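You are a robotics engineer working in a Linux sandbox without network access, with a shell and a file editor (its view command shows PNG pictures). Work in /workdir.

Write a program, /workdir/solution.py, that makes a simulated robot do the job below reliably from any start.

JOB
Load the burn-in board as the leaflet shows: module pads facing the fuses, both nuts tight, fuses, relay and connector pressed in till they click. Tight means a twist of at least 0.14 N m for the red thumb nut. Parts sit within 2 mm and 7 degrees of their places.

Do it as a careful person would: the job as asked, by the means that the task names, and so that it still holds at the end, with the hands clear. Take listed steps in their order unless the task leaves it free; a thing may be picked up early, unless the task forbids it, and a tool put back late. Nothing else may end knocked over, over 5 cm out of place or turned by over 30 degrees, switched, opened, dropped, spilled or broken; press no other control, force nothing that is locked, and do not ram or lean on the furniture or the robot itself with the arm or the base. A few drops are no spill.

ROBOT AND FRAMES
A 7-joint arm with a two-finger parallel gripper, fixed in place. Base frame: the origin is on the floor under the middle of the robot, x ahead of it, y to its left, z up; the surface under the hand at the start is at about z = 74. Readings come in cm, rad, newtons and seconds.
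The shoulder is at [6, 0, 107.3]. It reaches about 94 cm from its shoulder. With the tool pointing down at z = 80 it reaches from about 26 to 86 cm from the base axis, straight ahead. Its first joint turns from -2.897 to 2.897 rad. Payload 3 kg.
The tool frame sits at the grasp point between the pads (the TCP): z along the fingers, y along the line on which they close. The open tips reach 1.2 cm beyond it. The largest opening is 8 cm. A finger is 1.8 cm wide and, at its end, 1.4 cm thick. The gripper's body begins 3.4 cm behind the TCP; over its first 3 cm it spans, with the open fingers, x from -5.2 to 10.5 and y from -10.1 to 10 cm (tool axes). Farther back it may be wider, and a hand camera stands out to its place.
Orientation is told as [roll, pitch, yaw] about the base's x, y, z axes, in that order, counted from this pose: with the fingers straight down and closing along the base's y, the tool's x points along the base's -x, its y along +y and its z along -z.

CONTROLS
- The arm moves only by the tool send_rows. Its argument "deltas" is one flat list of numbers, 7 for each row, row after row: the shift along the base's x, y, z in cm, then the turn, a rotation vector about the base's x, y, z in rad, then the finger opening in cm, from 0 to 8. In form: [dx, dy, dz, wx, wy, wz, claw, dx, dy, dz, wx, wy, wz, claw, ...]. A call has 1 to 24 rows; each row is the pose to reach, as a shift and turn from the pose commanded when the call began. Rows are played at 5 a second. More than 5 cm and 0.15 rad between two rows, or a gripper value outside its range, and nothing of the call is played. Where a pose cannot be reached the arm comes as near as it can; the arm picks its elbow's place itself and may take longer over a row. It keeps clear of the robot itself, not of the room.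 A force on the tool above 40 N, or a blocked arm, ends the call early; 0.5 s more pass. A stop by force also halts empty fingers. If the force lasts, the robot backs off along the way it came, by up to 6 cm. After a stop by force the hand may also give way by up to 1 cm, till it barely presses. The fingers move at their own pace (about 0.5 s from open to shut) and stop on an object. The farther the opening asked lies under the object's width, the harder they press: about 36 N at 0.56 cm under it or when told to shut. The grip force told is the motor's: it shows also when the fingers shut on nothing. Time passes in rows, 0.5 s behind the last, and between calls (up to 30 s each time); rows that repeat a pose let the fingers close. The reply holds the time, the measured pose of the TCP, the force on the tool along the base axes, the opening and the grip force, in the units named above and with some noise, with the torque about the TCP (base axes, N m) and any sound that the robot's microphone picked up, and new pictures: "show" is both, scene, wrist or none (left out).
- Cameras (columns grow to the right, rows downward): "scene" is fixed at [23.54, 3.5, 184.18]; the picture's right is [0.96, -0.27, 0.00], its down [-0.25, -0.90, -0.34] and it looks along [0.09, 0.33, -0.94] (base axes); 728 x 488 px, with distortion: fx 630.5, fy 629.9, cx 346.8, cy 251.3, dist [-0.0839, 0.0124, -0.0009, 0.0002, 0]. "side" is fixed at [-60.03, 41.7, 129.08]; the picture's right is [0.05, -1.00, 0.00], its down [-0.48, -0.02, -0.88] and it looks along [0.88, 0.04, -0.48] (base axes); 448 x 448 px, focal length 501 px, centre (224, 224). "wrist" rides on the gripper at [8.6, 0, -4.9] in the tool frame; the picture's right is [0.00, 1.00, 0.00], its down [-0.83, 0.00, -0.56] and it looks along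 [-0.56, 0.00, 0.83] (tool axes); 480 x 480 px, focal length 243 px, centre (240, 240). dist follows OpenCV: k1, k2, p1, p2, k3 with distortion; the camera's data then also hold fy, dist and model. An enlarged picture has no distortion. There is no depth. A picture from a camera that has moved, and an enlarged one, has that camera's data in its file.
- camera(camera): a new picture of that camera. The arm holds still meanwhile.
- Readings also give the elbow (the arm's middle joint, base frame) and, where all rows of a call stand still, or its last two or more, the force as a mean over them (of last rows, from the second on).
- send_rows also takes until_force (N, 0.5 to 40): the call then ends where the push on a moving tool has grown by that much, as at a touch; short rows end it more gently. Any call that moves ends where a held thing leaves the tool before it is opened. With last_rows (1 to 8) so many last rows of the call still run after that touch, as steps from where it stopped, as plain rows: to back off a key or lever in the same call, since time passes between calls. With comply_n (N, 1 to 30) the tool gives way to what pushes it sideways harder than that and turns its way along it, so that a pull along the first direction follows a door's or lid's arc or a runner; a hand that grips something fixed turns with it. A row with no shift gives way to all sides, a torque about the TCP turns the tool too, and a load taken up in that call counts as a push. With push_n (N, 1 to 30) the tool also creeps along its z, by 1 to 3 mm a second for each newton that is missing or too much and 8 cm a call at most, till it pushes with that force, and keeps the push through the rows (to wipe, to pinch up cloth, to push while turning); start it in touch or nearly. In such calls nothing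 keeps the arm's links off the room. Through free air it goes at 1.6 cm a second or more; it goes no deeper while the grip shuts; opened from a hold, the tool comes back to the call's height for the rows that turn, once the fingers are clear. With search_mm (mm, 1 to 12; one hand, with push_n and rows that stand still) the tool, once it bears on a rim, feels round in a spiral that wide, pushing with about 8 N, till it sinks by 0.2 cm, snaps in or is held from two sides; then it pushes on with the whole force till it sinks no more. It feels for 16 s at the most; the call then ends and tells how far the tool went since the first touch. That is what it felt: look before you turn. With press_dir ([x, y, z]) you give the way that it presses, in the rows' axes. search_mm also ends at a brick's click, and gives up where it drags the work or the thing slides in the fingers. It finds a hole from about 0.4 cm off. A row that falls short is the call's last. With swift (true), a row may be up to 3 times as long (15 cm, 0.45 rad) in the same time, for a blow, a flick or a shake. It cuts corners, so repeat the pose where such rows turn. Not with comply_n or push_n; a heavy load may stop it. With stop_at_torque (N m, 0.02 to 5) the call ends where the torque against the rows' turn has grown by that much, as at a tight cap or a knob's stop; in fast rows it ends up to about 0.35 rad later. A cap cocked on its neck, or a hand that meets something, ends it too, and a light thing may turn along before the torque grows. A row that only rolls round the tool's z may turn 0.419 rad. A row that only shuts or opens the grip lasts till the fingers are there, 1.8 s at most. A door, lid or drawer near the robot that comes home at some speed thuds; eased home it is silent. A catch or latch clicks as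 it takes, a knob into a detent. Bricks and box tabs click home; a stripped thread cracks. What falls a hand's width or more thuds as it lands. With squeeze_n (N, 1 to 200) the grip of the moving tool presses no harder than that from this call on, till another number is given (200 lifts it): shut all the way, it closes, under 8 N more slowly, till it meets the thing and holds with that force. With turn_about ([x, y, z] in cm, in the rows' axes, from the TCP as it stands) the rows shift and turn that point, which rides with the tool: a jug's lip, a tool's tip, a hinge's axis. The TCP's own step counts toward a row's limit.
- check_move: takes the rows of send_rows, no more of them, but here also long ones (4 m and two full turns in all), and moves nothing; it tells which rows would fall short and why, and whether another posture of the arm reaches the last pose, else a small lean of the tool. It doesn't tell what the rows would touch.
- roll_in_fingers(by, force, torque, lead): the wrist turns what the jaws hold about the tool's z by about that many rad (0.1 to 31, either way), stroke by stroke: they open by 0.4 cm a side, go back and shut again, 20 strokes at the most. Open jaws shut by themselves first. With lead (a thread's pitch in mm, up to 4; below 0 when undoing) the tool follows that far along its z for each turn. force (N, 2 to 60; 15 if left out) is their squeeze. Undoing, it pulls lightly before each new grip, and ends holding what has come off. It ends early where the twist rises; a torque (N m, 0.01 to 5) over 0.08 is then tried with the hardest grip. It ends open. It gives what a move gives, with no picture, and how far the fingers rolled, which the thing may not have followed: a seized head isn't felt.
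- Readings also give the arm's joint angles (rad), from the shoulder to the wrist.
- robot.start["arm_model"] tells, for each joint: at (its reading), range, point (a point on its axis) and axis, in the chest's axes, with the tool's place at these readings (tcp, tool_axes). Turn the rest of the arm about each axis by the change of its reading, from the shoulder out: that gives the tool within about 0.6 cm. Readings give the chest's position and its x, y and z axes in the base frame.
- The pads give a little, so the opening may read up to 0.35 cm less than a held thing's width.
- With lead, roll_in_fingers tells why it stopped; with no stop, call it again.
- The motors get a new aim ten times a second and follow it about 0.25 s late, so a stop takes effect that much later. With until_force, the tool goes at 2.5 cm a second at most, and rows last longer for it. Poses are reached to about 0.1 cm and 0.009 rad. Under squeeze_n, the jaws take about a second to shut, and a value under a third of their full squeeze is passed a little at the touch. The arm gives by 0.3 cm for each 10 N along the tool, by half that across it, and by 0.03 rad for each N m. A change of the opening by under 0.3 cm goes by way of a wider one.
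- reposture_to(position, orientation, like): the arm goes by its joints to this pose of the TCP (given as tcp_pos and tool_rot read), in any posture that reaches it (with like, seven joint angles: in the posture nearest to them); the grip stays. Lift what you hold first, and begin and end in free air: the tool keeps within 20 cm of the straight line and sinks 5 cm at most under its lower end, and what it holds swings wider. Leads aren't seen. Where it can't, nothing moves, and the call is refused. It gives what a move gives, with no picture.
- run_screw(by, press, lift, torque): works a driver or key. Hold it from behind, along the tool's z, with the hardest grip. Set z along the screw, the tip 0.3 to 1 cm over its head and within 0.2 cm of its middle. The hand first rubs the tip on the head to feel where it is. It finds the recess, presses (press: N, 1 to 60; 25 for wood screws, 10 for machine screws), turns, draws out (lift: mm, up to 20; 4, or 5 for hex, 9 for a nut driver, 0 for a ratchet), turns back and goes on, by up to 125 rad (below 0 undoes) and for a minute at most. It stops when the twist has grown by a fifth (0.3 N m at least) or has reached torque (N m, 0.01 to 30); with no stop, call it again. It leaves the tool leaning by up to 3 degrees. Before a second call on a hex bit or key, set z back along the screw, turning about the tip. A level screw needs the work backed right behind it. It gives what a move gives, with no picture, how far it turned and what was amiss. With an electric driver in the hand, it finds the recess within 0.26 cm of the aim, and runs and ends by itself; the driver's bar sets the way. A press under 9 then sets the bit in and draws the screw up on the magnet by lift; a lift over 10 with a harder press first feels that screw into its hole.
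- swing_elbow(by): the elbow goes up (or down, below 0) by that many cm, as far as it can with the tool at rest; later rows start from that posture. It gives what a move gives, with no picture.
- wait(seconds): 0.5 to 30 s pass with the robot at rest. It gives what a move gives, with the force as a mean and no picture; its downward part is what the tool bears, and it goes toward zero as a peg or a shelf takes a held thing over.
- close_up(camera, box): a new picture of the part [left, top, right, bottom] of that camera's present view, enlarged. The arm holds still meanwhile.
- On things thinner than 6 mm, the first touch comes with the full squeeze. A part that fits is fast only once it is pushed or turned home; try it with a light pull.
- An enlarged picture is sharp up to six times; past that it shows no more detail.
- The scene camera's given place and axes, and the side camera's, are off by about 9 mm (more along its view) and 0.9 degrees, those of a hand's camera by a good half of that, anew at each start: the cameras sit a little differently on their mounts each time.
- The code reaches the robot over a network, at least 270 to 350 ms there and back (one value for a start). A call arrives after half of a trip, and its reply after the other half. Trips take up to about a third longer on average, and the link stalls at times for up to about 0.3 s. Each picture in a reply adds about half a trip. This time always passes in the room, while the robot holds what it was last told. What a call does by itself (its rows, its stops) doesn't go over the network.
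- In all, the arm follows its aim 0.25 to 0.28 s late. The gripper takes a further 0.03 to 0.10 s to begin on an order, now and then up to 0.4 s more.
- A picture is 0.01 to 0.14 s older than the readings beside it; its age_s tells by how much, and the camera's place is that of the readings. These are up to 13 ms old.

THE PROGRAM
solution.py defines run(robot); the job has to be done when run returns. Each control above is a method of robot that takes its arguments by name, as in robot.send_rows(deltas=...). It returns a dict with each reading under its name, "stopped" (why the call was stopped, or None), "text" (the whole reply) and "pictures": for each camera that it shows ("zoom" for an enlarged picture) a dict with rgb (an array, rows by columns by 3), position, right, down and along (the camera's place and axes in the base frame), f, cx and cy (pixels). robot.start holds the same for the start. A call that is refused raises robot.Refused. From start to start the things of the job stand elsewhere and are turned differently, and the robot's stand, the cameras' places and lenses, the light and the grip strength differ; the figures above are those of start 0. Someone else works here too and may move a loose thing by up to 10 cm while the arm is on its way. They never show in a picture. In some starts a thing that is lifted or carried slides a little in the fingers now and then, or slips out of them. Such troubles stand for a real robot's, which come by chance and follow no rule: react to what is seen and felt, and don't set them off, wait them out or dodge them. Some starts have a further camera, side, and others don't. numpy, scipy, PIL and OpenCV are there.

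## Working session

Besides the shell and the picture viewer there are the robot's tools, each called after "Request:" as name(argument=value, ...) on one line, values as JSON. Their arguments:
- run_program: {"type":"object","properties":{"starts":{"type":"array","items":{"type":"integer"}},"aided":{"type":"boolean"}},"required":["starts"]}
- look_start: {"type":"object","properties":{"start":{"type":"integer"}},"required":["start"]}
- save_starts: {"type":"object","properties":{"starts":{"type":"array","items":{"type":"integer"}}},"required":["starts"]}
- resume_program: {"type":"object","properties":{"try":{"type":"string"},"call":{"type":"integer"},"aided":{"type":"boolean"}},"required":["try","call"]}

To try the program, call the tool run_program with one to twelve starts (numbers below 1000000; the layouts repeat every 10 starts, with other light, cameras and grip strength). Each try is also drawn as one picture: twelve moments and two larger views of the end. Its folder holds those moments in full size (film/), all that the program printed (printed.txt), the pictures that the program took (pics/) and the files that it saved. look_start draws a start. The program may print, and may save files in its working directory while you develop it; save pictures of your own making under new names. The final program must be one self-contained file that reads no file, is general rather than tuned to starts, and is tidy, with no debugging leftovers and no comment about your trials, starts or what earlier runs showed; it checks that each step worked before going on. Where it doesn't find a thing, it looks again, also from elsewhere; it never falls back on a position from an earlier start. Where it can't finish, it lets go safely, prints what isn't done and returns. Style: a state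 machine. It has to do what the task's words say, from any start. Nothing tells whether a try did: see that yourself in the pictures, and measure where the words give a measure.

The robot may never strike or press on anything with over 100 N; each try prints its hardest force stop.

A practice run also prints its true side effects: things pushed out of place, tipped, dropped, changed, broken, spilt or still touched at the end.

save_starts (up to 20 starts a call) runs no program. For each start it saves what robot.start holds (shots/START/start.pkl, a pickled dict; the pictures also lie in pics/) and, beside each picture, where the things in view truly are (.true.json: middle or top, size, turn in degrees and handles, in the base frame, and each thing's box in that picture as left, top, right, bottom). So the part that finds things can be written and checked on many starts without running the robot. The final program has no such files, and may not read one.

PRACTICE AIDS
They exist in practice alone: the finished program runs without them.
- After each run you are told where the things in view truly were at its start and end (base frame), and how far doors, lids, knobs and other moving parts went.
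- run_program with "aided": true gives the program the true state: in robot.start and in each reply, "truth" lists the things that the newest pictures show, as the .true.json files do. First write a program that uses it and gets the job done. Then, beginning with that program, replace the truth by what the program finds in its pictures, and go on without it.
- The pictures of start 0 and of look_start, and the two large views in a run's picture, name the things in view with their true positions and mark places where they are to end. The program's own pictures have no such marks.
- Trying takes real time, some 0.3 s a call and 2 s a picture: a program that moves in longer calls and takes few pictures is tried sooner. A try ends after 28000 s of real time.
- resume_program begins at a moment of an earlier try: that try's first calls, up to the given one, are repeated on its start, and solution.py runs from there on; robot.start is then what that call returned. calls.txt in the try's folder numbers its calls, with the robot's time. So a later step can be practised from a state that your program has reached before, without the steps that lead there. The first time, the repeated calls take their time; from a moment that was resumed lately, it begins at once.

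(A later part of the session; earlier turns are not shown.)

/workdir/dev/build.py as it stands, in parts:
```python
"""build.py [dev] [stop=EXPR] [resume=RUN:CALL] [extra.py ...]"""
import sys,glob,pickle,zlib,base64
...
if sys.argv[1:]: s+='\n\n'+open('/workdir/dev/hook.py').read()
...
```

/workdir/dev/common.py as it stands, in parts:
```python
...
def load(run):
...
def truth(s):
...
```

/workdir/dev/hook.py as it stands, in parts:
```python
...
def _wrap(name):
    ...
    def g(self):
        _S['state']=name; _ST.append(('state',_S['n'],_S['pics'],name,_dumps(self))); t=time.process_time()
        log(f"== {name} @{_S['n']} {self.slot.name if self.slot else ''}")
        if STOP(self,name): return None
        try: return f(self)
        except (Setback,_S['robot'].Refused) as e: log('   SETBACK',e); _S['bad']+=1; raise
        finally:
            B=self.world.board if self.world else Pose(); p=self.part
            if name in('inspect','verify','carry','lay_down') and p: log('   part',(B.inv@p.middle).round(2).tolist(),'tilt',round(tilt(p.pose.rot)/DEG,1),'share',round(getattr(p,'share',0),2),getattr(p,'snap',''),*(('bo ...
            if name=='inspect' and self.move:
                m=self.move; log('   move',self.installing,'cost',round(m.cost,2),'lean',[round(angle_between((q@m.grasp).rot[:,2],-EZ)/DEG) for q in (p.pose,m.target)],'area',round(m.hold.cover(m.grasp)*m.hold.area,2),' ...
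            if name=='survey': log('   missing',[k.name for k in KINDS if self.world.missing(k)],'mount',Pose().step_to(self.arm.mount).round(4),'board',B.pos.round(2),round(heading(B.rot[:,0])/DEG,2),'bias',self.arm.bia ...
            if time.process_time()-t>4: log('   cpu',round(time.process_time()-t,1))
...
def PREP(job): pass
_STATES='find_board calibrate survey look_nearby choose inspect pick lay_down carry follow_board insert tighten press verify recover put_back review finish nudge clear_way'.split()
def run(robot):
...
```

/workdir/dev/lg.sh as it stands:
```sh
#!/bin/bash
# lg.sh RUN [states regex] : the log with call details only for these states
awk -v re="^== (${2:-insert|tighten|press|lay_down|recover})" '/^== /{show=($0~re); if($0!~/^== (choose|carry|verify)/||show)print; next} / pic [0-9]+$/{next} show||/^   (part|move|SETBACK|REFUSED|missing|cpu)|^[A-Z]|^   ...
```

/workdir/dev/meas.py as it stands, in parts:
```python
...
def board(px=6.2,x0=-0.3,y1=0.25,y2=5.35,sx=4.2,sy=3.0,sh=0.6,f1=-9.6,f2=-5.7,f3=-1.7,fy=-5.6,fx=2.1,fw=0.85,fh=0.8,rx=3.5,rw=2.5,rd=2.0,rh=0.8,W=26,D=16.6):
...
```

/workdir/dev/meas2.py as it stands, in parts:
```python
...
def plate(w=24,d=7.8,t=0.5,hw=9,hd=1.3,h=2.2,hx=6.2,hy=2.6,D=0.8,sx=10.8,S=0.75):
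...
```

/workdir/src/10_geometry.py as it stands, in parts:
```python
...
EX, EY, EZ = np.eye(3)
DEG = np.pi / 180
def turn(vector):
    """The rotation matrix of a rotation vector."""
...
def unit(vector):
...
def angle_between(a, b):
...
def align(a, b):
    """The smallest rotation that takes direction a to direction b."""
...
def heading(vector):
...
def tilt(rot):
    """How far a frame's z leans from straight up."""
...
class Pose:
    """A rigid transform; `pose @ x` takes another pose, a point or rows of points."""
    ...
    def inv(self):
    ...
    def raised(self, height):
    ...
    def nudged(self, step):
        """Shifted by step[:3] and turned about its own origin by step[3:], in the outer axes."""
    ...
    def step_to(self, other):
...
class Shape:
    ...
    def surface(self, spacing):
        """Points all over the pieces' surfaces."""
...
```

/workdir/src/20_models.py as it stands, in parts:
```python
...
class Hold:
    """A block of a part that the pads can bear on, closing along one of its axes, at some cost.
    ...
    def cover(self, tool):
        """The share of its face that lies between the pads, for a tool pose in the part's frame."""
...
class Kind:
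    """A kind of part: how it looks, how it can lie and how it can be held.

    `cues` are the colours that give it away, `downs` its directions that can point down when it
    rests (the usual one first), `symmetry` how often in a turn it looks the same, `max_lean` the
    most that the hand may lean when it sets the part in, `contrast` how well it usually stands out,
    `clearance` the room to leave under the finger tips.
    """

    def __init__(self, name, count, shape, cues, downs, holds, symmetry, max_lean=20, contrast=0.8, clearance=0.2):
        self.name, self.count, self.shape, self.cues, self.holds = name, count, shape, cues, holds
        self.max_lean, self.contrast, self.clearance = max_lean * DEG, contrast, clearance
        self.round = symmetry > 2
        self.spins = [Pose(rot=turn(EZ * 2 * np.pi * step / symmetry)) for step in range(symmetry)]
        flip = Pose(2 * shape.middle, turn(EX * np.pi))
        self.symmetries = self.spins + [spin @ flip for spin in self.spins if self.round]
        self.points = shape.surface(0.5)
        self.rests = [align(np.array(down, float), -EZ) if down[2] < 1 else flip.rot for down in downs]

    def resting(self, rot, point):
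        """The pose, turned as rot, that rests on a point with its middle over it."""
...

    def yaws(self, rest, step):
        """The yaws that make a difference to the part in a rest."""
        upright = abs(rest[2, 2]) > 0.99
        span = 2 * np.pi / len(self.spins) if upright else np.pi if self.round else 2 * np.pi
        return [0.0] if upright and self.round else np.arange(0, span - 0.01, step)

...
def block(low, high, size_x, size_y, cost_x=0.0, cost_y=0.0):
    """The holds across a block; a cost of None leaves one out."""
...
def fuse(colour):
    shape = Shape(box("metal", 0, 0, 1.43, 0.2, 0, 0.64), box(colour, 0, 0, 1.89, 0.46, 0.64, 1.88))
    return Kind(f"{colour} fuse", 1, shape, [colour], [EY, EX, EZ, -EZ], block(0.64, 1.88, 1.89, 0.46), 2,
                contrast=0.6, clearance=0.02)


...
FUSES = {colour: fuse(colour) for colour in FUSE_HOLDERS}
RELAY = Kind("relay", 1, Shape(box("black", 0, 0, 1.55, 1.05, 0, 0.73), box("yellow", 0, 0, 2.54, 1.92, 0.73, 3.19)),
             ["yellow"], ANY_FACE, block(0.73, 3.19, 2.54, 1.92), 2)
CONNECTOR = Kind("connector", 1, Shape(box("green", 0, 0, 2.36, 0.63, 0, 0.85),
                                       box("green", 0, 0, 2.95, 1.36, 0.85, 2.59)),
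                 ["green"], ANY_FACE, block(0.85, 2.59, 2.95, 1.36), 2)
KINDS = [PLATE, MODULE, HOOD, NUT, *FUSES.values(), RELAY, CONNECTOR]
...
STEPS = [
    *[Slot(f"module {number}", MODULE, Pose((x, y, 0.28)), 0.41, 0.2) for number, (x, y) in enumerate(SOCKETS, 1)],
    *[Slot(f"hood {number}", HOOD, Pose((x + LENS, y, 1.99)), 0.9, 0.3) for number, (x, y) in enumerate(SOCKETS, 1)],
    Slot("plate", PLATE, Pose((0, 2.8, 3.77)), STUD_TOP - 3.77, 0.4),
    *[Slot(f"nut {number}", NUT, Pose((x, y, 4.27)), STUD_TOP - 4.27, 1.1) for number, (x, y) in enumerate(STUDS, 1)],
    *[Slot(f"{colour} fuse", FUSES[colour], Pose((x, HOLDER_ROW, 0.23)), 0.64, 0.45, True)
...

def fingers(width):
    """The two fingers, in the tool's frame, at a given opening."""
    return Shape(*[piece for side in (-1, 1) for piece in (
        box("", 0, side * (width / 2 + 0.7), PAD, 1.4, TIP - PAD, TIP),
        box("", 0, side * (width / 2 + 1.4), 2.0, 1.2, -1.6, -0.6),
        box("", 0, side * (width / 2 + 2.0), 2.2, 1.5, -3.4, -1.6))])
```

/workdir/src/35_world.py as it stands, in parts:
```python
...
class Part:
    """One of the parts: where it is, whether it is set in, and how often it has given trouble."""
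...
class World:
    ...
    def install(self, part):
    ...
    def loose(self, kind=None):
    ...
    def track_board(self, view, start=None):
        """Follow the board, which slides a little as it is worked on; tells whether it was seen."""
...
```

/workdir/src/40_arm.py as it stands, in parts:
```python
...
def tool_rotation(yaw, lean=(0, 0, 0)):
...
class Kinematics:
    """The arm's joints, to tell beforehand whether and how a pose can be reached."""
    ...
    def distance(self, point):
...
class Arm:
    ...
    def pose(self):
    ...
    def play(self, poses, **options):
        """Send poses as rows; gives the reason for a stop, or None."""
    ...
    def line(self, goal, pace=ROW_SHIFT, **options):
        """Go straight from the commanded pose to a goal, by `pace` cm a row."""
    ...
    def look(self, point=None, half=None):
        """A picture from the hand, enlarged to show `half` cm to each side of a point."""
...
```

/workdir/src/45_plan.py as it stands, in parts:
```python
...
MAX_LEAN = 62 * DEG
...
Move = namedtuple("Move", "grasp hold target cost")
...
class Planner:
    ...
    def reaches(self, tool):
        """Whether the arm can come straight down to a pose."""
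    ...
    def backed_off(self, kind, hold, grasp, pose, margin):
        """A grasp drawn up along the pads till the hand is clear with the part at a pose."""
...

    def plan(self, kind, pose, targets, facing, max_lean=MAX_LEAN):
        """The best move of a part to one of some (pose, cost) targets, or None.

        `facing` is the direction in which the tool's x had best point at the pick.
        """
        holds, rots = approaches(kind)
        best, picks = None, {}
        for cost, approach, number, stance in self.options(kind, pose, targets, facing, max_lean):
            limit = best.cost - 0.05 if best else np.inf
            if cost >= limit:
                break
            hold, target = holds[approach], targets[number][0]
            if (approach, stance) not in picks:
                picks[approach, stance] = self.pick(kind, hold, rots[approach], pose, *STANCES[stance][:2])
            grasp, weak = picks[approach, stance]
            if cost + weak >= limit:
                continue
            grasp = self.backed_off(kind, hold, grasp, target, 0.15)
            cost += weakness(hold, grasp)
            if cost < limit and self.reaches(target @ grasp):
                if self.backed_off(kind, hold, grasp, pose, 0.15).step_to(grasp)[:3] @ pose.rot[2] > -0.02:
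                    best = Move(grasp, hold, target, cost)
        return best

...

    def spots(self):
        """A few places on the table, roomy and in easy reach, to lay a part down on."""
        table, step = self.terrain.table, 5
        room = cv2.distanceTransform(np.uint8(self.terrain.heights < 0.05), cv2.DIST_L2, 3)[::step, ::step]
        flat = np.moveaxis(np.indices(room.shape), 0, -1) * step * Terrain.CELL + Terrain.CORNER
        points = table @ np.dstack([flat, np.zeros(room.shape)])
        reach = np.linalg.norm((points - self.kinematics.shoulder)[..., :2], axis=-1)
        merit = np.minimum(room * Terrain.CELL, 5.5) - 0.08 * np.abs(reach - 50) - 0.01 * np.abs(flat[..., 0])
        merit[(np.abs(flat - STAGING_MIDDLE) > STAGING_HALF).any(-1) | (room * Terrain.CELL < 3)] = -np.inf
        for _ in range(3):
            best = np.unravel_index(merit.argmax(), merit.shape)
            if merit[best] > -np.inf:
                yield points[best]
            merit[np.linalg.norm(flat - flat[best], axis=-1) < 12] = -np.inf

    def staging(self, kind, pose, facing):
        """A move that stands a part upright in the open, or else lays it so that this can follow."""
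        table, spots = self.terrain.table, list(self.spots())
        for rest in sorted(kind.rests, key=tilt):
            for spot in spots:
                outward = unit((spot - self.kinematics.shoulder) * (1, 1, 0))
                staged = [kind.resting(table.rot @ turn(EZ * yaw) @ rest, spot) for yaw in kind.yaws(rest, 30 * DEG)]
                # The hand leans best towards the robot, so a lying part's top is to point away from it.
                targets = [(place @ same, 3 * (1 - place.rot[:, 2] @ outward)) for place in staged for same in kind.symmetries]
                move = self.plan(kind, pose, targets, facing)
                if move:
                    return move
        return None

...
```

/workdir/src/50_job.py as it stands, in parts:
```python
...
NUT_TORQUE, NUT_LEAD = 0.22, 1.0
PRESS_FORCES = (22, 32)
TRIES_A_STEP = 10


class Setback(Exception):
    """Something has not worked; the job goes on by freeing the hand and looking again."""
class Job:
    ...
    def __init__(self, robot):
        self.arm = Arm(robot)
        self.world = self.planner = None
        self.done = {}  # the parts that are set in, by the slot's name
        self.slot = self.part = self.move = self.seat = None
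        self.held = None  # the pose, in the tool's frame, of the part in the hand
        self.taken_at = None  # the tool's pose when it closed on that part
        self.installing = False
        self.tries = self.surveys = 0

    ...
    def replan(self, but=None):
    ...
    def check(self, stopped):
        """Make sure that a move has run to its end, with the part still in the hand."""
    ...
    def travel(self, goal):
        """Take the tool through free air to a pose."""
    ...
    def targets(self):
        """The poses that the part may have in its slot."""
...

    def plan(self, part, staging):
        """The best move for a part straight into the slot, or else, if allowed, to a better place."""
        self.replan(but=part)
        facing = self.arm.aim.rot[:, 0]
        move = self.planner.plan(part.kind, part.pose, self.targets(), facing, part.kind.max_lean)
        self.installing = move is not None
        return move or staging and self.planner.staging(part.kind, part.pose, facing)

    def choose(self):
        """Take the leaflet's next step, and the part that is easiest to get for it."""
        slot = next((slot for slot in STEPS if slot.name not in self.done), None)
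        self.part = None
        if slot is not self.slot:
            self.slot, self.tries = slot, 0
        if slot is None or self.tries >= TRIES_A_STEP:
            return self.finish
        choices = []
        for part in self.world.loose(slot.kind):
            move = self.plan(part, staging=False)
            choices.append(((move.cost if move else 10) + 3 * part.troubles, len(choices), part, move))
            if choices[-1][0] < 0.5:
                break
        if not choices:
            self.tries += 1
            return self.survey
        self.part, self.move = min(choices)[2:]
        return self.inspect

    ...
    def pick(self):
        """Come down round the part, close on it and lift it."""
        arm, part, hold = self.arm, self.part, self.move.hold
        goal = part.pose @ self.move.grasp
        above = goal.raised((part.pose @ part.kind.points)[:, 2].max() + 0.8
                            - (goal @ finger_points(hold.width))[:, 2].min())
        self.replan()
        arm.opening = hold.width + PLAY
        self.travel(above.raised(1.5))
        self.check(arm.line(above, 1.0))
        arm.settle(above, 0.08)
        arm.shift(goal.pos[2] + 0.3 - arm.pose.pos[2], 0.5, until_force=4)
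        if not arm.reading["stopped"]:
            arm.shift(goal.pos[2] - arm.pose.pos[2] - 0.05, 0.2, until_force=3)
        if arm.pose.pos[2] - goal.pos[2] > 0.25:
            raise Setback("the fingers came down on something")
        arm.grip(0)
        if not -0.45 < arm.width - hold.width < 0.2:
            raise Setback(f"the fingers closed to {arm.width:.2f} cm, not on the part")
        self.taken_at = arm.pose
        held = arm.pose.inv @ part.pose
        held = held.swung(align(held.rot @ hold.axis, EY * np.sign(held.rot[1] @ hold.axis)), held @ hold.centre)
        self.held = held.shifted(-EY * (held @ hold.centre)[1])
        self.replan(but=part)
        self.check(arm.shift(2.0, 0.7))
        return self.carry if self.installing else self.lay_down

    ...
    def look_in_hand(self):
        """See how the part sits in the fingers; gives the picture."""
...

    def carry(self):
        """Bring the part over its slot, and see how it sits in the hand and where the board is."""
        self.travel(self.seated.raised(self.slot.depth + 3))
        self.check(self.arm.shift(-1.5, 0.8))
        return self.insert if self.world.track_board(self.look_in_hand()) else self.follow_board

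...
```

View /workdir/pics/b.png

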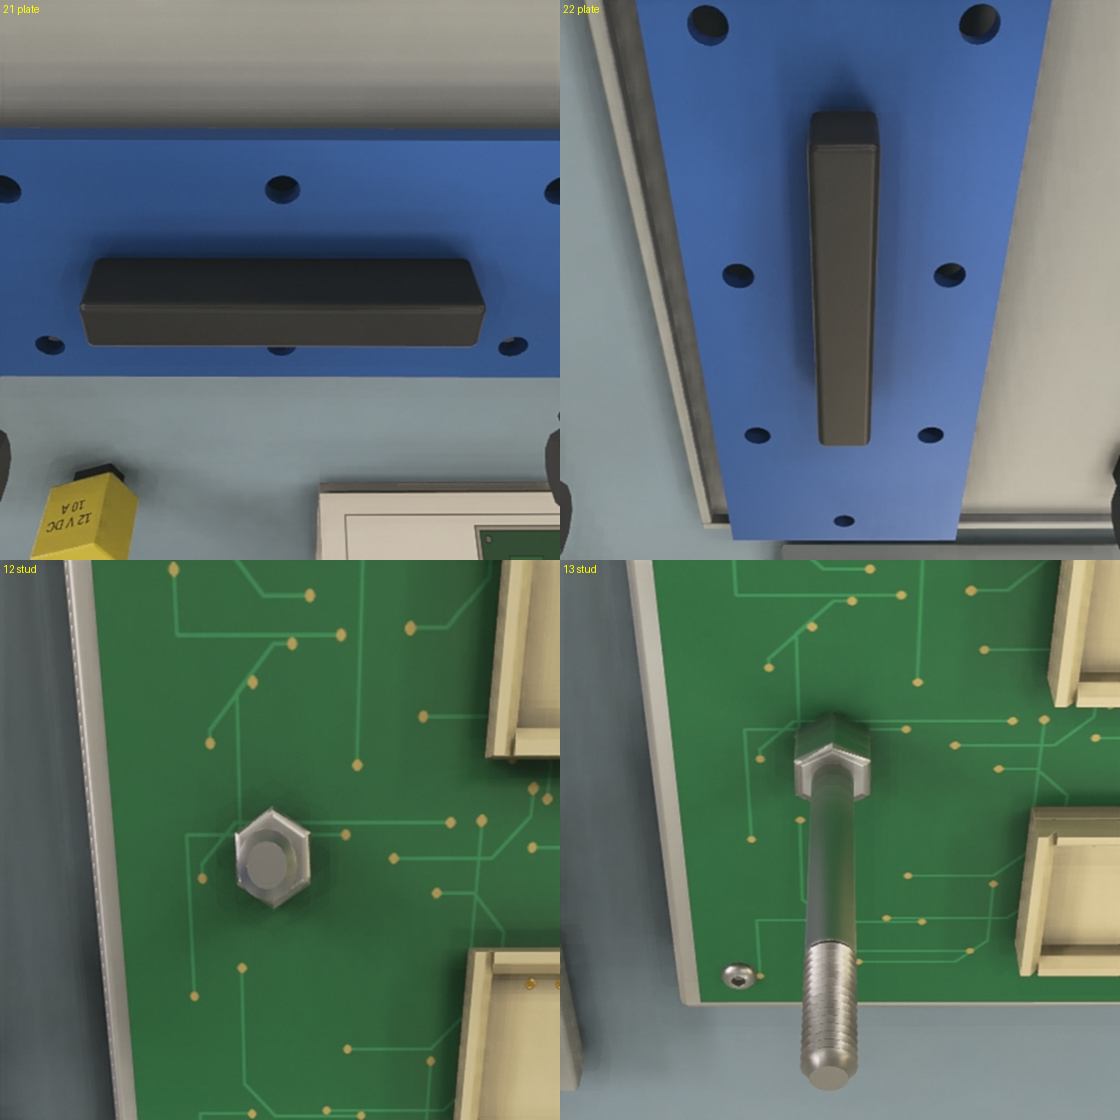

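View /workdir/pics/a.png

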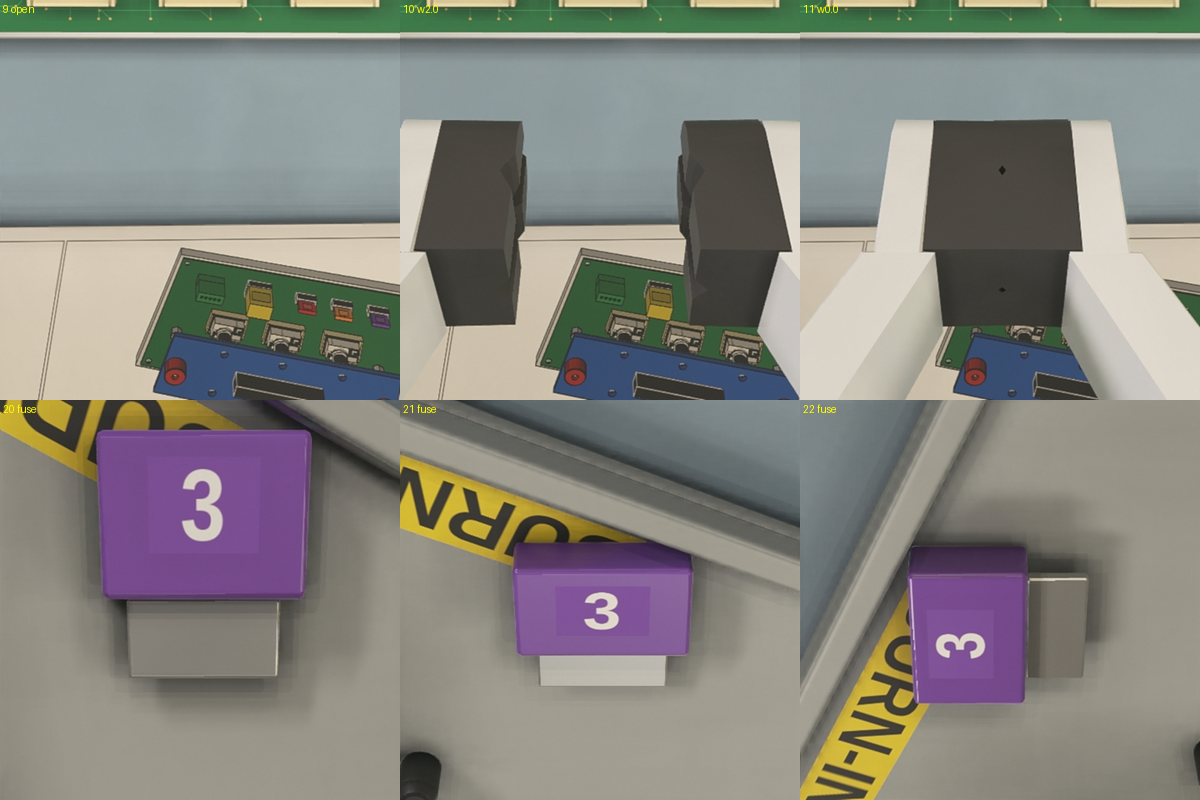

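```bash
cd /workdir && python3 - <<'EOF'
p='src/20_models.py'; s=open(p).read()
s=s.replace('''    `clearance` the room to leave under the finger tips.
    """

    def __init__(self, name, count, shape, cues, downs, holds, symmetry, max_lean=20, contrast=0.8, clearance=0.2):
        self.name, self.count, self.shape, self.cues, self.holds = name, count, shape, cues, holds
        self.max_lean, self.contrast, self.clearance = max_lean * DEG, contrast, clearance
''','''    `clearance` the room to leave under the finger tips, `sway` how far it may lean when it is let go.
    """

    def __init__(self, name, count, shape, cues, downs, holds, symmetry,
                 max_lean=20, contrast=0.8, clearance=0.2, sway=20):
        self.name, self.count, self.shape, self.cues, self.holds = name, count, shape, cues, holds
        self.max_lean, self.contrast, self.clearance, self.sway = max_lean * DEG, contrast, clearance, sway * DEG
''')
s=s.replace('''[colour], [EY, EX, EZ, -EZ], block(0.64, 1.88, 1.89, 0.46), 2,
                contrast=0.6, clearance=0.02)''','''[colour], [EY, EX, EZ], block(0.64, 1.88, 1.89, 0.46), 2,
                contrast=0.6, clearance=0.02, sway=35)''')
s=s.replace('block(0.73, 3.19, 2.54, 1.92), 2)','block(0.73, 3.19, 2.54, 1.92), 2, sway=6)').replace('block(0.85, 2.59, 2.95, 1.36), 2)','block(0.85, 2.59, 2.95, 1.36), 2, sway=3)')
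s=s.replace('''    def yaws(self, rest, step):''','''    def swayed(self, pose, rot):
        """A resting pose tipped over by a rotation, so that it still touches the same surface."""
        return self.resting(rot @ pose.rot, np.r_[(pose @ self.shape.middle)[:2], (pose @ self.shape.points)[:, 2].min()])

    def yaws(self, rest, step):''')
s=s.replace('''def fingers(width):''','''# A fuse that lies flat is pinched by its top end and swung upright round the plate's front edge.
# Its pivot, the tool's pose in its frame, and the pivot's way as (y, z) from the lower rim of that edge.
PIVOT = np.array([0, 0, 1.44])
PINCH = Pose((0, 0.99, 1.9), np.c_[EZ, -EX, -EY])
PLATE_EDGE = np.array([-3.15, -1.1, 3.77])
SWING = [(-2.2, 1.0), (-2.2, -0.4), (-1.05, -0.4), (-1.0, 0.3), (-0.75, 1.1), (-0.1, 1.55), (-1.0, 1.6)]


def fingers(width):''')
open(p,'w').write(s)

p='src/45_plan.py'; s=open(p).read()
s=s.replace('''    def plan(self, kind, pose, targets, facing, max_lean=MAX_LEAN):''','''    def plan(self, kind, pose, targets, facing, max_lean=MAX_LEAN, sway=0.0):''')
s=s.replace('''            grasp = self.backed_off(kind, hold, grasp, target, 0.15)
''','''            pointing = (target @ grasp).rot[:, 2]
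            ease = np.clip(angle_between(pointing, -EZ) - 30 * DEG, 0, sway)
            if ease:
                target = kind.swayed(target, turn(unit(np.cross(pointing, -EZ)) * ease))
            grasp = self.backed_off(kind, hold, grasp, target, 0.15)
''')
s=s.replace('''        for rest in sorted(kind.rests, key=tilt):''','''        for rest in kind.rests[:1] + sorted(kind.rests[1:], key=tilt):''')
s=s.replace('move = self.plan(kind, pose, targets, facing)\n','move = self.plan(kind, pose, targets, facing, sway=kind.sway)\n')
s=s.replace('"""A move that stands a part upright in the open, or else lays it so that this can follow."""','"""A move that rests a part as usual in the open, or else lays it so that this can follow."""')
s=s.replace('''    def spots(self):''','''    def pinching(self, kind, pose, targets):
        """The move that takes a flat fuse by its top end, to be set in once it is swung upright; or None."""
        hold, moves = kind.holds[0], []
        for grasp in (same @ PINCH @ spin for same in kind.symmetries for spin in kind.symmetries):
            tool, swung = pose @ grasp, grasp.swung(align(grasp.rot[:, 2], -EZ), PIVOT)
            if angle_between(tool.rot[:, 2], -EZ) > 0.2 or not self.reaches(tool):
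                continue
            if np.linalg.norm(self.backed_off(kind, hold, grasp, pose, 0.2).pos - grasp.pos) < 0.08:
                for target, _ in targets:
                    # The blade, which now points the way the pads have turned it, has to face the plate.
                    if (target @ swung).rot[:, 0] @ targets[0][0].rot[:, 1] * grasp.rot[2, 0] < 0 and self.reaches(target @ swung):
                        moves.append(Move(grasp, hold, target, 1 - grasp.rot[2, 0]))
        return min(moves, key=lambda move: move.cost, default=None)

    def spots(self):''')
open(p,'w').write(s)

p='src/50_job.py'; s=open(p).read()
s=s.replace('''        self.installing = False
''','''        self.onward = None  # the state that follows the pick
''')
a=s.index('    def plan(self, part'); b=s.index('    def choose')
s=s[:a]+'''    def plan(self, part, staging):
        """The best move for a part into the slot, or else, if allowed, to a better place."""
        self.replan(but=part)
        kind, facing = part.kind, self.arm.aim.rot[:, 0]
        move, self.onward = self.planner.plan(kind, part.pose, self.targets(), facing, kind.max_lean), self.carry
        if not move and kind in FUSES.values():
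            move, self.onward = self.planner.pinching(kind, part.pose, self.targets()), self.swing_upright
        if not move and staging:
            move, self.onward = self.planner.staging(kind, part.pose, facing), self.lay_down
        return move

'''+s[b:]
s=s.replace('return self.carry if self.installing else self.lay_down','return self.onward')
s=s.replace('''    def carry(self):''','''    def swing_upright(self):
        """Hook the fuse's blade under the plate's edge, and draw it round that till it points down."""
        arm, world, part = self.arm, self.world, self.part
        blade = np.sign(self.held.rot[0, 2])
        rot = world.board.rot @ np.c_[-blade * EY, -blade * EX, -EZ]

        def station(y, z):
            return Pose(world.board @ (PLATE_EDGE + (0, y, z)) - rot @ (self.held @ PIVOT), rot)

        self.travel(station(*SWING[0]).raised(1.5))
        if not world.track_board(self.look_in_hand()):
            raise Setback("the board is not where it was")
        arm.play([arm.aim.nudged(arm.pose.step_to(station(*SWING[0])))], squeeze_n=LIGHT_PINCH)
        for y, z in SWING[1:]:
            self.check(arm.line(station(y, z), 0.3, until_force=8))
            if y == -0.1: arm.look(arm.pose @ self.held @ PIVOT, 3)
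        arm.play([arm.aim] * 2, squeeze_n=200)
        self.held = self.held.swung(align(self.held.rot[:, 2], -EZ), self.held @ PIVOT)
        return self.carry

    def carry(self):''')
s=s.replace('''PRESS_FORCES = (22, 32)
''','''PRESS_FORCES = (22, 32)
LIGHT_PINCH = 3
''')
open(p,'w').write(s)
EOF
sed -i "s/log('   move',self.installing/log('   move',self.onward.__name__/; s/carry follow_board/swing_upright carry follow_board/; s/'carry','lay_down') and p/'carry','lay_down','swing_upright') and p/" dev/hook.py
cat > dev/t14.py <<'EOF'
from common import *
import time
class A: pass
for s in eval(sys.argv[1]):
    W,V=world(s); K=Kinematics(pickle.load(open(f'/workdir/shots/{s}/start.pkl','rb'))); out=[]; T=time.time()
    J=object.__new__(Job); J.world=W; J.done={}; J.arm=A(); J.arm.kinematics=K; J.arm.aim=Pose(rot=tool_rotation(heading(W.board.rot[:,1])))
    for slot in STEPS:
        c=W.loose(slot.kind); J.slot=slot
        if not c: J.done[slot.name]=Part(slot.kind,W.board@slot.pose); continue
        p=c[0]; k=p.kind; txt=''; t=time.time()
        for i in range(4):
            m=J.plan(p,True); direct=J.onward!=J.lay_down
            if m is None: txt+=f" NONE at {(W.board.inv@p.middle).round(1)} tilt {tilt(p.pose.rot)/DEG:.0f} d {K.distance(p.middle):.0f}"; break
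            a,b=[angle_between((q@m.grasp).rot[:,2],-EZ)/DEG for q in (p.pose,m.target)]
            if not direct or m.cost>1.5: txt+=f" [{a:.0f}/{b:.0f} c{m.cost:.1f} a{m.hold.cover(m.grasp)*m.hold.area:.2f}"+(']' if direct else f" ->{tilt(m.target.rot)/DEG:.0f} {(W.board.inv@m.target.pos)[:2].round()}]")
            if direct: break
            p.pose=m.target; r=min(k.rests,key=lambda r:min(angle_between(s_.rot.T@r[2],p.pose.rot[2]) for s_ in k.symmetries)); up=max((s_.rot.T@r[2] for s_ in k.symmetries),key=lambda u:u@p.pose.rot[2]); p.pose=k.swayed(p.pose,align(p.pose.rot@up,EZ))
        if txt: out.append(slot.name+txt+f" t{time.time()-t:.0f}")
        p.pose=W.board@slot.pose; W.install(p); J.done[slot.name]=p
    print('L',s,round(time.time()-T),' | '.join(out))
EOF
cd dev; export OMP_NUM_THREADS=1 OPENBLAS_NUM_THREADS=1; (python3 t14.py "[0,1,2,3,4]" > /tmp/a.txt &  python3 t14.py "[5,6,7,8,9]" > /tmp/b.txt; wait); cat /tmp/a.txt /tmp/b.txt
```

```text
L 0 21 module 3 [12/12 c2.9 a0.16] t2 | nut 1 [6/6 c3.2 a0.56 ->0 [ 48. -14.]] t1 | purple fuse NONE at [39.7 -3.1 -0.7] tilt 90 d 53 t5 | orange fuse NONE at [14.2 12.6 -1.2] tilt 90 d 61 t6 | red fuse [0/90 c2.0 a0.39] t0
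L 1 33 nut 1 [15/15 c3.6 a0.51 ->0 [ 48. -15.]] t7 | orange fuse [15/15 c1.2 a0.33 ->90 [ 47. -12.]] t3 | red fuse [18/18 c1.6 a0.32 ->90 [ 47. -12.]] t3 | connector [18/18 c0.8 a0.79 ->90 [ 47. -13.]] [51/36 c5.0 a0.77 ->3 [ 48. -12.]] t3
L 2 22 nut 1 [3/3 c3.1 a0.58 ->0 [ 48. -14.]] t1 | purple fuse NONE at [ 26.2 -12.8  -0.7] tilt 90 d 39 t6 | orange fuse NONE at [18.3 -8.2 -0.7] tilt 90 d 41 t6 | red fuse [6/6 c0.8 a0.44 ->90 [ 47. -14.]] t1
L 3 18 module 2 [6/6 c1.6 a0.53] t5 | hood 6 [39/31 c5.1 a0.53 ->160 [ 48. -12.]] t1 | orange fuse NONE at [16.5  0.  -0.7] tilt 90 d 49 t5 | red fuse [0/0 c0.3 a1.17 ->90 [ 48. -13.]] [0/0 c0.1 a2.34 ->90 [ 48. -13.]] [0/0 c0.1 a2.34 ->90 [ 48. -13.]] [0/0 c0.1 a2.34 ->90 [ 48. -13.]] t1
L 4 43 hood 6 [6/6 c1.4 a0.74 ->90 [47. -6.]] [36/34 c5.0 a0.53 ->20 [48. -6.]] t7 | nut 2 [21/21 c3.9 a0.50 ->0 [47. -6.]] t14 | purple fuse [0/0 c1.5 a0.52 ->90 [47. -6.]] t1 | orange fuse [30/30 c5.9 a0.09 ->90 [47. -6.]] t1 | connector [24/24 c4.0 a2.30 ->0 [47. -6.]] t5
L 5 70 module 1 NONE at [-26.5  16.7  -0.1] tilt 0 d 87 t18 | module 2 [9/9 c4.0 a1.52 ->0 [  2. -14.]] t8 | module 4 [23/1 c0.6 a1.40 ->95 [ -8. -17.]] [50/30 c5.0 a1.19 ->15 [ -8. -16.]] t5 | module 5 [15/1 c1.1 a0.85 ->95 [ -8. -17.]] [44/31 c5.6 a0.76 ->20 [ -8. -16.]] t2 | hood 5 NONE at [19.6  3.6 -0.1] tilt 86 d 62 t24 | red fuse NONE at [16.2 -7.8 -0.7] tilt 90 d 51 t6
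L 6 18 red fuse [15/15 c4.3 a0.11 ->90 [-10. -15.]] t3
L 7 11 nut 2 [9/9 c3.4 a0.53 ->0 [48. -7.]] t2 | purple fuse [3/3 c3.9 a0.14 ->90 [48. -8.]] t2 | red fuse [0/0 c0.4 a0.52 ->90 [48. -8.]] t0
L 8 10 module 2 [0/0 c2.4 a0.19] t2 | red fuse [0/0 c1.9 a0.39 ->90 [-39. -17.]] t1
L 9 20 nut 2 [3/3 c3.1 a0.58 ->0 [48.  0.]] t1 | purple fuse [21/21 c2.5 a0.22 ->90 [48. -1.]] t4 | orange fuse [15/15 c1.2 a0.33 ->90 [48. -1.]] t2
```

```bash
cd /workdir && python3 - <<'EOF'
p='src/20_models.py'; s=open(p).read()
s=s.replace('''    return Kind(f"{colour} fuse", 1, shape, [colour], [EY, EX, EZ], block(0.64, 1.88, 1.89, 0.46), 2,
''','''    lengthwise = Hold(2, EZ * 0.94, np.array([1.43, 0.4, 1.88]), 2.0)
    return Kind(f"{colour} fuse", 1, shape, [colour], [EY, EX, EZ], [*block(0.64, 1.88, 1.89, 0.46), lengthwise], 2,
''')
open(p,'w').write(s)
EOF
cd dev; cat > t18.py <<'EOF'
from common import *
for s in range(10):
    T=truth(s); print(s,[(t['name'][:8],t['centre'],round(np.hypot(t['centre'][0]-6,t['centre'][1])),t.get('turn')) for t in T if np.hypot(t['centre'][0]-6,t['centre'][1])>76 or np.hypot(t['centre'][0]-6,t['centre'][1])<30])
EOF
python3 t18.py;  export OMP_NUM_THREADS=1 OPENBLAS_NUM_THREADS=1; (python3 t14.py "[0,2]" > /tmp/a.txt &  python3 t14.py "[3,5]" > /tmp/b.txt; wait); cat /tmp/a.txt /tmp/b.txt
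```

```text
0 [('camera m', [15.9, 77.6, 75.3], 78, None)]
1 [('lens hoo', [29.2, 13.0, 74.9], 27, None), ('red thum', [33.3, 4.9, 74.7], 28, None), ('orange b', [34.3, 0.5, 74.3], 28, None)]
2 [('camera m', [20.2, 82.0, 75.3], 83, None), ('camera m', [23.9, 75.1, 75.3], 77, None)]
3 [('camera m', [86.4, -11.5, 75.3], 81, None)]
4 [('camera m', [66.4, 48.3, 75.3], 77, None), ('lens hoo', [33.9, 7.1, 74.9], 29, None), ('red thum', [32.0, 2.4, 74.7], 26, None)]
5 [('lens hoo', [33.4, 73.0, 74.9], 78, None), ('camera m', [25.5, 74.5, 75.8], 77, None), ('camera m', [1.1, 81.7, 75.3], 82, None), ('camera m', [28.5, 84.0, 75.3], 87, None)]
6 [('lens hoo', [63.0, 54.8, 74.9], 79, None), ('lens hoo', [69.4, 54.8, 74.9], 84, None), ('camera m', [68.8, 47.5, 75.3], 79, None)]
7 [('camera m', [55.4, 59.9, 75.3], 78, None)]
8 [('camera m', [30.8, 72.3, 75.3], 76, None)]
9 [('lens hoo', [88.8, -8.1, 74.9], 83, None), ('purple b', [24.1, -23.1, 74.8], 29, None)]
L 0 31 module 3 [12/12 c2.9 a0.16] t3 | nut 1 [6/6 c3.2 a0.56 ->0 [ 48. -14.]] t1 | purple fuse [0/0 c2.4 a0.57 ->90 [ 47. -14.]] t2 | orange fuse NONE at [14.2 12.6 -1.2] tilt 90 d 61 t16 | red fuse [0/90 c2.0 a0.39] t0
L 2 25 nut 1 [3/3 c3.1 a0.58 ->0 [ 48. -14.]] t1 | purple fuse NONE at [ 26.2 -12.8  -0.7] tilt 90 d 39 t13 | orange fuse [0/0 c2.4 a0.57 ->90 [ 48. -14.]] t1 | red fuse [6/6 c0.8 a0.44 ->90 [ 47. -14.]] t1
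L 3 34 module 2 [6/6 c1.6 a0.53] t6 | hood 6 [39/31 c5.1 a0.53 ->160 [ 48. -12.]] t1 | orange fuse NONE at [16.5  0.  -0.7] tilt 90 d 49 t16 | red fuse [30/30 c5.8 a0.18 ->90 [ 48. -13.]] t2
L 5 61 module 1 NONE at [-26.5  16.7  -0.1] tilt 0 d 87 t17 | module 2 [9/9 c4.0 a1.52 ->0 [  2. -14.]] t6 | module 4 [23/1 c0.6 a1.40 ->95 [ -8. -17.]] [50/30 c5.0 a1.19 ->15 [ -8. -16.]] t5 | module 5 [15/1 c1.1 a0.85 ->95 [ -8. -17.]] [44/31 c5.6 a0.76 ->20 [ -8. -16.]] t2 | hood 5 NONE at [19.6  3.6 -0.1] tilt 86 d 62 t23 | red fuse [3/3 c3.8 a0.40 ->90 [ -6. -15.]] t2
```

```bash
cd /workdir && python3 dev/build.py dev "stop=_S['bad']>=3"
```

```text
(no output)
```

Request:
run_program(starts=[27])

```text
start 27: the program ran to its end; ended at 998 s after 397 calls; force stops 0; side effects: bi nut0 is still touched; picture: runs/016_start27/film.png
truly, at the start (base frame, cm): camera module middle [48.2, 58.6, 75.3], turned 136.0 degrees; lens hood middle [38.8, 59.0, 74.9], turned 58.0 degrees; camera module middle [35.4, 49.6, 75.3], turned -123.0 degrees; lens hood middle [35.1, 33.8, 74.9], turned 116.0 degrees; camera module middle [34.8, 17.6, 75.3], turned 84.0 degrees; lens hood middle [65.9, 44.8, 74.9], turned -175.0 degrees; camera module middle [44.7, 39.3, 75.8], turned -180.0 degrees; lens hood middle [37.7, 23.2, 74.9], turned 167.0 degrees; camera module middle [55.4, 59.9, 75.3], turned -59.0 degrees; lens hood middle [41.2, 15.7, 74.9], turned -61.0 degrees; camera module middle [51.4, 36.8, 75.8], turned -5.0 degrees; lens hood middle [37.7, 9.6, 74.9], turned -57.0 degrees; hold-down plate middle [59.4, -16.7, 76.5], turned -87.0 degrees; red thumb nut middle [36.1, 3.1, 74.7], turned -66.0 degrees; red thumb nut middle [42.0, -25.5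, 74.7], turned -40.0 degrees; purple blade fuse middle [53.1, 0.0, 74.8], turned -50.0 degrees
truly, at the end (base frame, cm): camera module middle [53.0, 18.5, 77.0], turned -90.0 degrees; lens hood middle [58.2, 18.1, 78.4], turned 59.0 degrees; camera module middle [58.2, 18.5, 77.0], turned -90.0 degrees; lens hood middle [58.2, 24.2, 78.4], turned -94.0 degrees; camera module middle [58.3, 24.6, 77.0], turned -90.0 degrees; lens hood middle [53.0, 12.0, 78.4], turned -175.0 degrees; camera module middle [53.0, 24.6, 77.0], turned -90.0 degrees; lens hood middle [58.1, 12.0, 78.4], turned 140.0 degrees; camera module middle [53.0, 12.3, 77.0], turned -90.0 degrees; lens hood middle [53.0, 24.2, 78.3], turned -41.0 degrees; camera module middle [58.2, 12.3, 77.0], turned -90.0 degrees; lens hood middle [53.1, 18.1, 78.4], turned -57.0 degrees; hold-down plate middle [55.3, 18.2, 81.1], turned 88.0 degrees; red thumb nut middle [55.5, 7.2, 82.6], turned -67.0 degrees; red thumb nut middle [55.7, 28.8, 80.1], turned 44.0 degrees; purple blade fuse middle [53.1, 0.0, 74.8], turned -50.0 degrees
_rot: [-0.038, -0.038, -1.77]
ft_force: [-0.3, 0.7, -1.5]
mean force: [-0.01, -0.04, 0.06]
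ft_torque: [0.01, 0.02, 0.01]
width: 3.42
finger_force: 0.1
joint angles: [0.902, 0.539, -0.372, 2.072, 0.316, 0.641, 2.086]
elbow: [22.47, 15.91, 130.56]
chest position: [0.02, 0.03, 107.3]
chest axes: [[1.0, 0.0, 0.0], [0.0, 1.0, 0.0], [0.0, 0.0, 1.0]]
fingers rolled: 21.118
strokes: 8
clock: 737.9
tcp_pos: [55.72, 28.85, 81.49]
tool_rot: [-0.033, -0.033, -1.787]
ft_force: [0.0, -0.5, -0.1]
mean force: [-0.15, -0.08, 0.04]
ft_torque: [0.02, 0.01, 0.0]
width: 3.29
finger_force: 0.0
joint angles: [0.944, 0.552, -0.41, 2.073, 0.363, 0.634, 2.07]
elbow: [22.12, 16.58, 130.41]
chest position: [0.02, 0.03, 107.3]
chest axes: [[1.0, 0.0, 0.0], [0.0, 1.0, 0.0], [0.0, 0.0, 1.0]]
fingers rolled: 18.85
strokes: 7
clock: 805.0
tcp_pos: [55.69, 28.93, 81.45]
tool_rot: [-0.028, -0.031, -1.796]
ft_force: [0.5, 0.1, -0.2]
mean force: [-0.3, 0.05, -0.21]
ft_torque: [0.05, 0.01, -0.04]
width: 3.38
finger_force: 0.0
joint angles: [0.962, 0.555, -0.426, 2.077, 0.377, 0.627, 2.072]
elbow: [22.14, 16.73, 130.11]
chest position: [0.02, 0.03, 107.3]
chest axes: [[1.0, 0.0, 0.0], [0.0, 1.0, 0.0], [0.0, 0.0, 1.0]]
fingers rolled: 18.85
strokes: 7
clock: 868.9
tcp_pos: [55.7, 29.11, 81.44]
tool_rot: [-0.031, -0.026, -1.799]
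ft_force: [0.8, 0.1, -0.9]
mean force: [0.39, -0.47, -0.09]
ft_torque: [0.0, 0.0, 0.05]
width: 3.34
finger_force: 0.1
joint angles: [0.951, 0.555, -0.414, 2.072, 0.379, 0.63, 2.073]
elbow: [22.0, 16.72, 130.38]
chest position: [0.02, 0.03, 107.3]
chest axes: [[1.0, 0.0, 0.0], [0.0, 1.0, 0.0], [0.0, 0.0, 1.0]]
fingers rolled: 15.708
strokes: 6
clock: 904.2
tcp_pos: [55.74, 28.85, 81.49]
tool_rot: [-0.019, 0.035, -0.11]
ft_force: [-1.3, 0.3, 0.3]
mean force: [0.07, -0.19, -0.14]
ft_torque: [0.04, -0.01, -0.01]
width: 3.36
finger_force: 0.0
joint angles: [0.56, 0.504, -0.035, 2.091, 0.038, 0.586, 0.607]
elbow: [25.49, 11.68, 131.03]
chest position: [0.02, 0.03, 107.3]
chest axes: [[1.0, 0.0, 0.0], [0.0, 1.0, 0.0], [0.0, 0.0, 1.0]]
fingers rolled: 4.468
strokes: 4
stopped: the twist at the wrist rose to the torque asked for
nut 2: stopped in row 3: the force on the tool changed by as much as was asked; the commanded pose now lies on the row's line, as far along as the tool got
nut 2: stopped in row 3: the force on the tool changed by as much as was asked; the commanded pose now lies on the row's line, as far along as the tool got
real 1753 sim 997.8 calls 397 pics 92 done 14
```

```bash
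cd /workdir; dev/lg.sh 016 "nothing" | grep -v "^== \(pick\|insert\)" | cut -c1-150 | head -120
```

```text
== find_board @0 
== calibrate @3 
== survey @19 
   missing ['relay'] mount [-0.0983 -0.1884 -0.5645  0.0062  0.0054 -0.0112] board [53.02 18.01 75.46] -89.96 bias [-0.049 -0.012 -0.006]
   cpu 21.3
== inspect @33 module 1
   part [0.42,-18.29,-0.12] tilt 0.0 share 0.83 0.03 0.012
   move carry cost 0.14 lean [0,0] area 0.93 tool [0.42,-18.29,0.34] [-6.6,5.4,2.04]
   part [-6.45,5.39,3.46] tilt 0.5 share 0.7 [-0.12 -0.02  0.  ] [ 0.   -0.01 -0.  ] board 0.88 [-0.   -0.04]
   part [-6.62,5.43,1.59] tilt 0.0 share 0.65 [-0.02  0.03  0.  ] board 0.92 [-0.02 -0.03]
== inspect @54 module 2
   SETBACK the part is not where it was seen
   part [-41.91,2.41,-0.12] tilt 0.0 share 0.44 
   move carry cost 0.16 lean [0,0] area 0.93 tool [-41.91,2.41,0.34] [-0.4,5.4,2.04]
== recover @58 module 2
== look_nearby @60 module 2
== inspect @63 module 2
   part [-31.57,-17.54,-0.12] tilt 0.0 share 0.81 0.00 0.015
   move carry cost 0.25 lean [0,0] area 0.93 tool [-31.32,-17.7,0.34] [-0.1,5.4,2.04]
   part [-0.38,5.57,3.56] tilt 0.3 share 0.59 [-0.02 -0.03  0.  ] [0.    0.003 0.   ] board 0.85 [-0.    0.02]
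   part [-0.43,5.36,1.59] tilt 0.0 share 0.58 [-0.03 -0.04  0.  ] board 0.94 [0.01 0.01]
== inspect @81 module 3
   part [-18.82,-1.57,0.38] tilt 0.0 share 0.81 0.01 0.014
   move carry cost 0.08 lean [0,0] area 0.82 tool [-18.82,-1.57,0.93] [5.8,5.4,2.13]
   part [5.57,5.47,3.34] tilt 0.5 share 0.61 [-0.08 -0.01 -0.  ] [ 0.     0.009 -0.   ] board 0.81 [0.01 0.01]
   part [5.79,5.35,1.59] tilt 0.0 share 0.55 [-0.01 -0.05  0.  ] board 0.88 [ 0.04 -0.11]
== inspect @104 module 4
   part [-21.29,-8.33,0.39] tilt 0.0 share 0.82 0.03 0.010
   move carry cost 0.05 lean [0,0] area 0.82 tool [-21.29,-8.33,0.93] [-6.6,0.2,2.13]
   part [-6.61,0.23,3.56] tilt 0.8 share 0.62 [ 0.   -0.03  0.  ] [-0.     0.013 -0.   ] board 0.87 [ 0.03 -0.09]
   part [-6.58,0.25,1.59] tilt 0.0 share 0.53 [0.02 0.05 0.  ] board 0.91 [ 0.05 -0.12]
== inspect @122 module 5
   part [-40.63,-4.96,-0.11] tilt 0.0 share 0.79 0.02 0.012
   move carry cost 0.14 lean [0,0] area 0.93 tool [-40.63,-4.96,0.34] [-0.4,0.2,2.04]
   part [-0.14,0.1,3.13] tilt 0.1 share 0.72 [-0.07 -0.01  0.31] [-0.    -0.002  0.   ] board 0.88 [ 0.03 -0.13]
   part [-0.45,0.21,1.59] tilt 0.0 share 0.57 [-0.05  0.01  0.  ] board 0.98 [ 0.03 -0.12]
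== inspect @145 module 6
   part [-47.25,0.25,-0.11] tilt 0.0 share 0.83 0.04 0.013
   move carry cost 0.37 lean [6,6] area 0.92 tool [-47.22,0.27,0.43] [5.83,0.2,2.13]
   part [5.86,0.23,3.33] tilt 0.1 share 0.67 [-0.05 -0.01 -0.  ] [0.    0.001 0.   ] board 0.86 [ 0.05 -0.15]
   part [5.75,0.22,1.59] tilt 0.0 share 0.58 [-0.05  0.02  0.  ] board 0.96 [ 0.04 -0.12]
== inspect @164 hood 1
   part [-15.73,-17.86,-0.53] tilt 0.0 share 0.95 0.06 0.007
   move carry cost 0.0 lean [0,0] area 0.82 tool [-15.73,-17.86,-0.02] [-6.27,5.43,3.39]
   part [-6.28,5.49,5.42] tilt 1.1 share 0.86 [-0.08 -0.02  0.  ] [ 0.    -0.021  0.   ] board 0.86 [ 0.05 -0.13]
   part [-6.26,5.52,2.88] tilt 0.0 share 0.93 [0.01 0.1  0.  ] board 0.83 [ 0.02 -0.13]
== inspect @189 hood 2
   part [-40.94,-14.34,-0.53] tilt 0.0 share 0.73 0.00 0.004
   move carry cost 0.01 lean [0,0] area 0.82 tool [-40.94,-14.34,-0.02] [-0.08,5.35,3.39]
   part [-0.17,5.34,5.23] tilt 0.2 share 0.83 [-0.01 -0.03 -0.  ] [-0.     0.003  0.   ] board 0.81 [ 0.03 -0.14]
   part [-0.14,5.39,2.88] tilt 0.0 share 0.9 [-0.06  0.03  0.  ] board 0.9 [ 0.03 -0.1 ]
== inspect @207 hood 3
   part [-5.14,-15.25,-0.53] tilt 0.0 share 0.7 0.01 0.002
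   move carry cost 0.0 lean [0,0] area 0.82 tool [-5.14,-15.25,-0.02] [6.14,5.35,3.39]
   part [6.15,5.49,5.49] tilt 1.7 share 0.69 [-0.06 -0.02  0.  ] [-0.    -0.024 -0.   ] board 0.93 [ 0.03 -0.16]
   part [6.05,5.36,2.88] tilt 0.0 share 1.0 [-0.09  0.01  0.  ] board 0.87 [ 0.04 -0.13]
== inspect @230 hood 4
   part [2.4,-11.68,-0.53] tilt 0.0 share 0.73 0.02 0.001
   move carry cost 0.0 lean [0,0] area 0.82 tool [2.4,-11.68,-0.02] [-6.23,0.26,3.39]
   part [-6.21,0.38,5.33] tilt 0.8 share 0.94 [-0.06 -0.02  0.  ] [-0.    -0.015  0.   ] board 0.87 [ 0.02 -0.12]
   part [-6.37,0.17,2.88] tilt 0.0 share 0.78 [-0.14 -0.08  0.  ] board 0.85 [ 0.02 -0.1 ]
== inspect @253 hood 5
   part [8.51,-15.14,-0.53] tilt 0.0 share 0.7 0.01 0.011
   move carry cost 0.12 lean [3,3] area 0.74 tool [8.5,-15.13,0.03] [-0.1,0.22,3.44]
   part [-0.31,0.26,5.21] tilt 0.5 share 0.97 [-0.02 -0.02  0.  ] [ 0.    -0.009  0.   ] board 0.85 [ 0.02 -0.11]
   part [-0.12,0.31,2.88] tilt 0.0 share 0.83 [-0.02  0.1   0.  ] board 0.89 [ 0.03 -0.14]
== inspect @273 hood 6
   part [-26.88,12.84,-0.53] tilt 0.0 share 0.7 0.01 0.007
   move carry cost 0.0 lean [0,0] area 0.82 tool [-26.88,12.84,-0.02] [6.1,0.21,3.39]
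   part [6.18,0.11,5.21] tilt 0.4 share 0.84 [-0.03 -0.02  0.  ] [-0.    -0.007 -0.   ] board 0.94 [ 0.04 -0.09]
   part [6.07,0.26,2.88] tilt 0.0 share 0.97 [-0.03  0.04  0.  ] board 0.95 [ 0.02 -0.12]
== inspect @295 plate
   part [34.63,6.78,1.02] tilt 4.0 share 0.96 0.87 0.070
   move carry cost 0.14 lean [4,0] area 0.96 tool [34.56,6.77,2.07] [0.0,2.8,5.89]
   part [0.03,2.89,8.09] tilt 0.2 share 0.69 [-0.   -0.02 -0.  ] [-0.     0.001  0.001] board 0.76 [ 0.06 -0.1 ]
   part [0.05,2.76,4.84] tilt 0.0 share 0.96 [ 0.05 -0.04  0.  ] board 0.88 [ 0.01 -0.1 ]
== inspect @316 nut 1
   part [43.53,-10.6,-0.72] tilt 0.0 share 0.84 0.02 0.069
   move carry cost 0.0 lean [0,0] area 0.58 tool [43.53,-10.6,-0.02] [-10.8,2.8,5.67]
   part [-10.8,2.96,7.66] tilt 3.8 share 0.97 [-0.01 -0.02  0.  ] [-0.    -0.062  0.   ] board 0.92 [ 0.05 -0.23]
== tighten @332 nut 1
   part [-10.81,2.59,4.97] tilt 0.0 share 0.98 [-0.01 -0.21  0.  ] board 0.97 [-0.03 -0.16]
== inspect @340 nut 2
   part [15.02,-16.68,-0.72] tilt 0.0 share 0.86 0.01 0.045
   move lay_down cost 3.36 lean [9,9] area 0.53 tool [15.02,-16.63,0.11] [48.07,-6.66,0.11]
== lay_down @350 nut 2
   part [48.04,-6.65,-0.71] tilt 0.2 share 0.81 [-0.07 -0.02  0.01] [ 0.    -0.094 -0.   ] board 0.97 [-0.03 -0.16]
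== inspect @357 nut 2
   part [48.04,-6.72,-0.72] tilt 0.0 share 0.91 0.00 0.056
   move carry cost 0.0 lean [0,0] area 0.58 tool [48.04,-6.72,-0.02] [10.8,2.8,5.67]
   part [10.8,2.88,7.7] tilt 5.4 share 0.9 [-0.06 -0.01  0.  ] [-0.    -0.097  0.   ] board 0.72 [ 0.  -0.2]
   SETBACK the force on the tool changed by as much as was asked; the commanded pose now lies on the row's line,as far along as the tool got
== recover @371 nut 2
== put_back @372 nut 2
== look_nearby @378 nut 2
== inspect @381 nut 2
   part [48.15,-6.73,-0.72] tilt 0.0 share 0.91 0.00 0.050
   move carry cost 0.0 lean [0,0] area 0.58 tool [48.15,-6.73,-0.02] [10.8,2.8,5.67]
   part [10.88,2.82,7.8] tilt 4.9 share 0.91 [-0.03 -0.02  0.  ] [-0.    -0.082 -0.   ] board 0.71 [-0.01 -0.18]
   SETBACK the force on the tool changed by as much as was asked; the commanded pose now lies on the row's line,as far along as the tool got
== recover @397 nut 2
```

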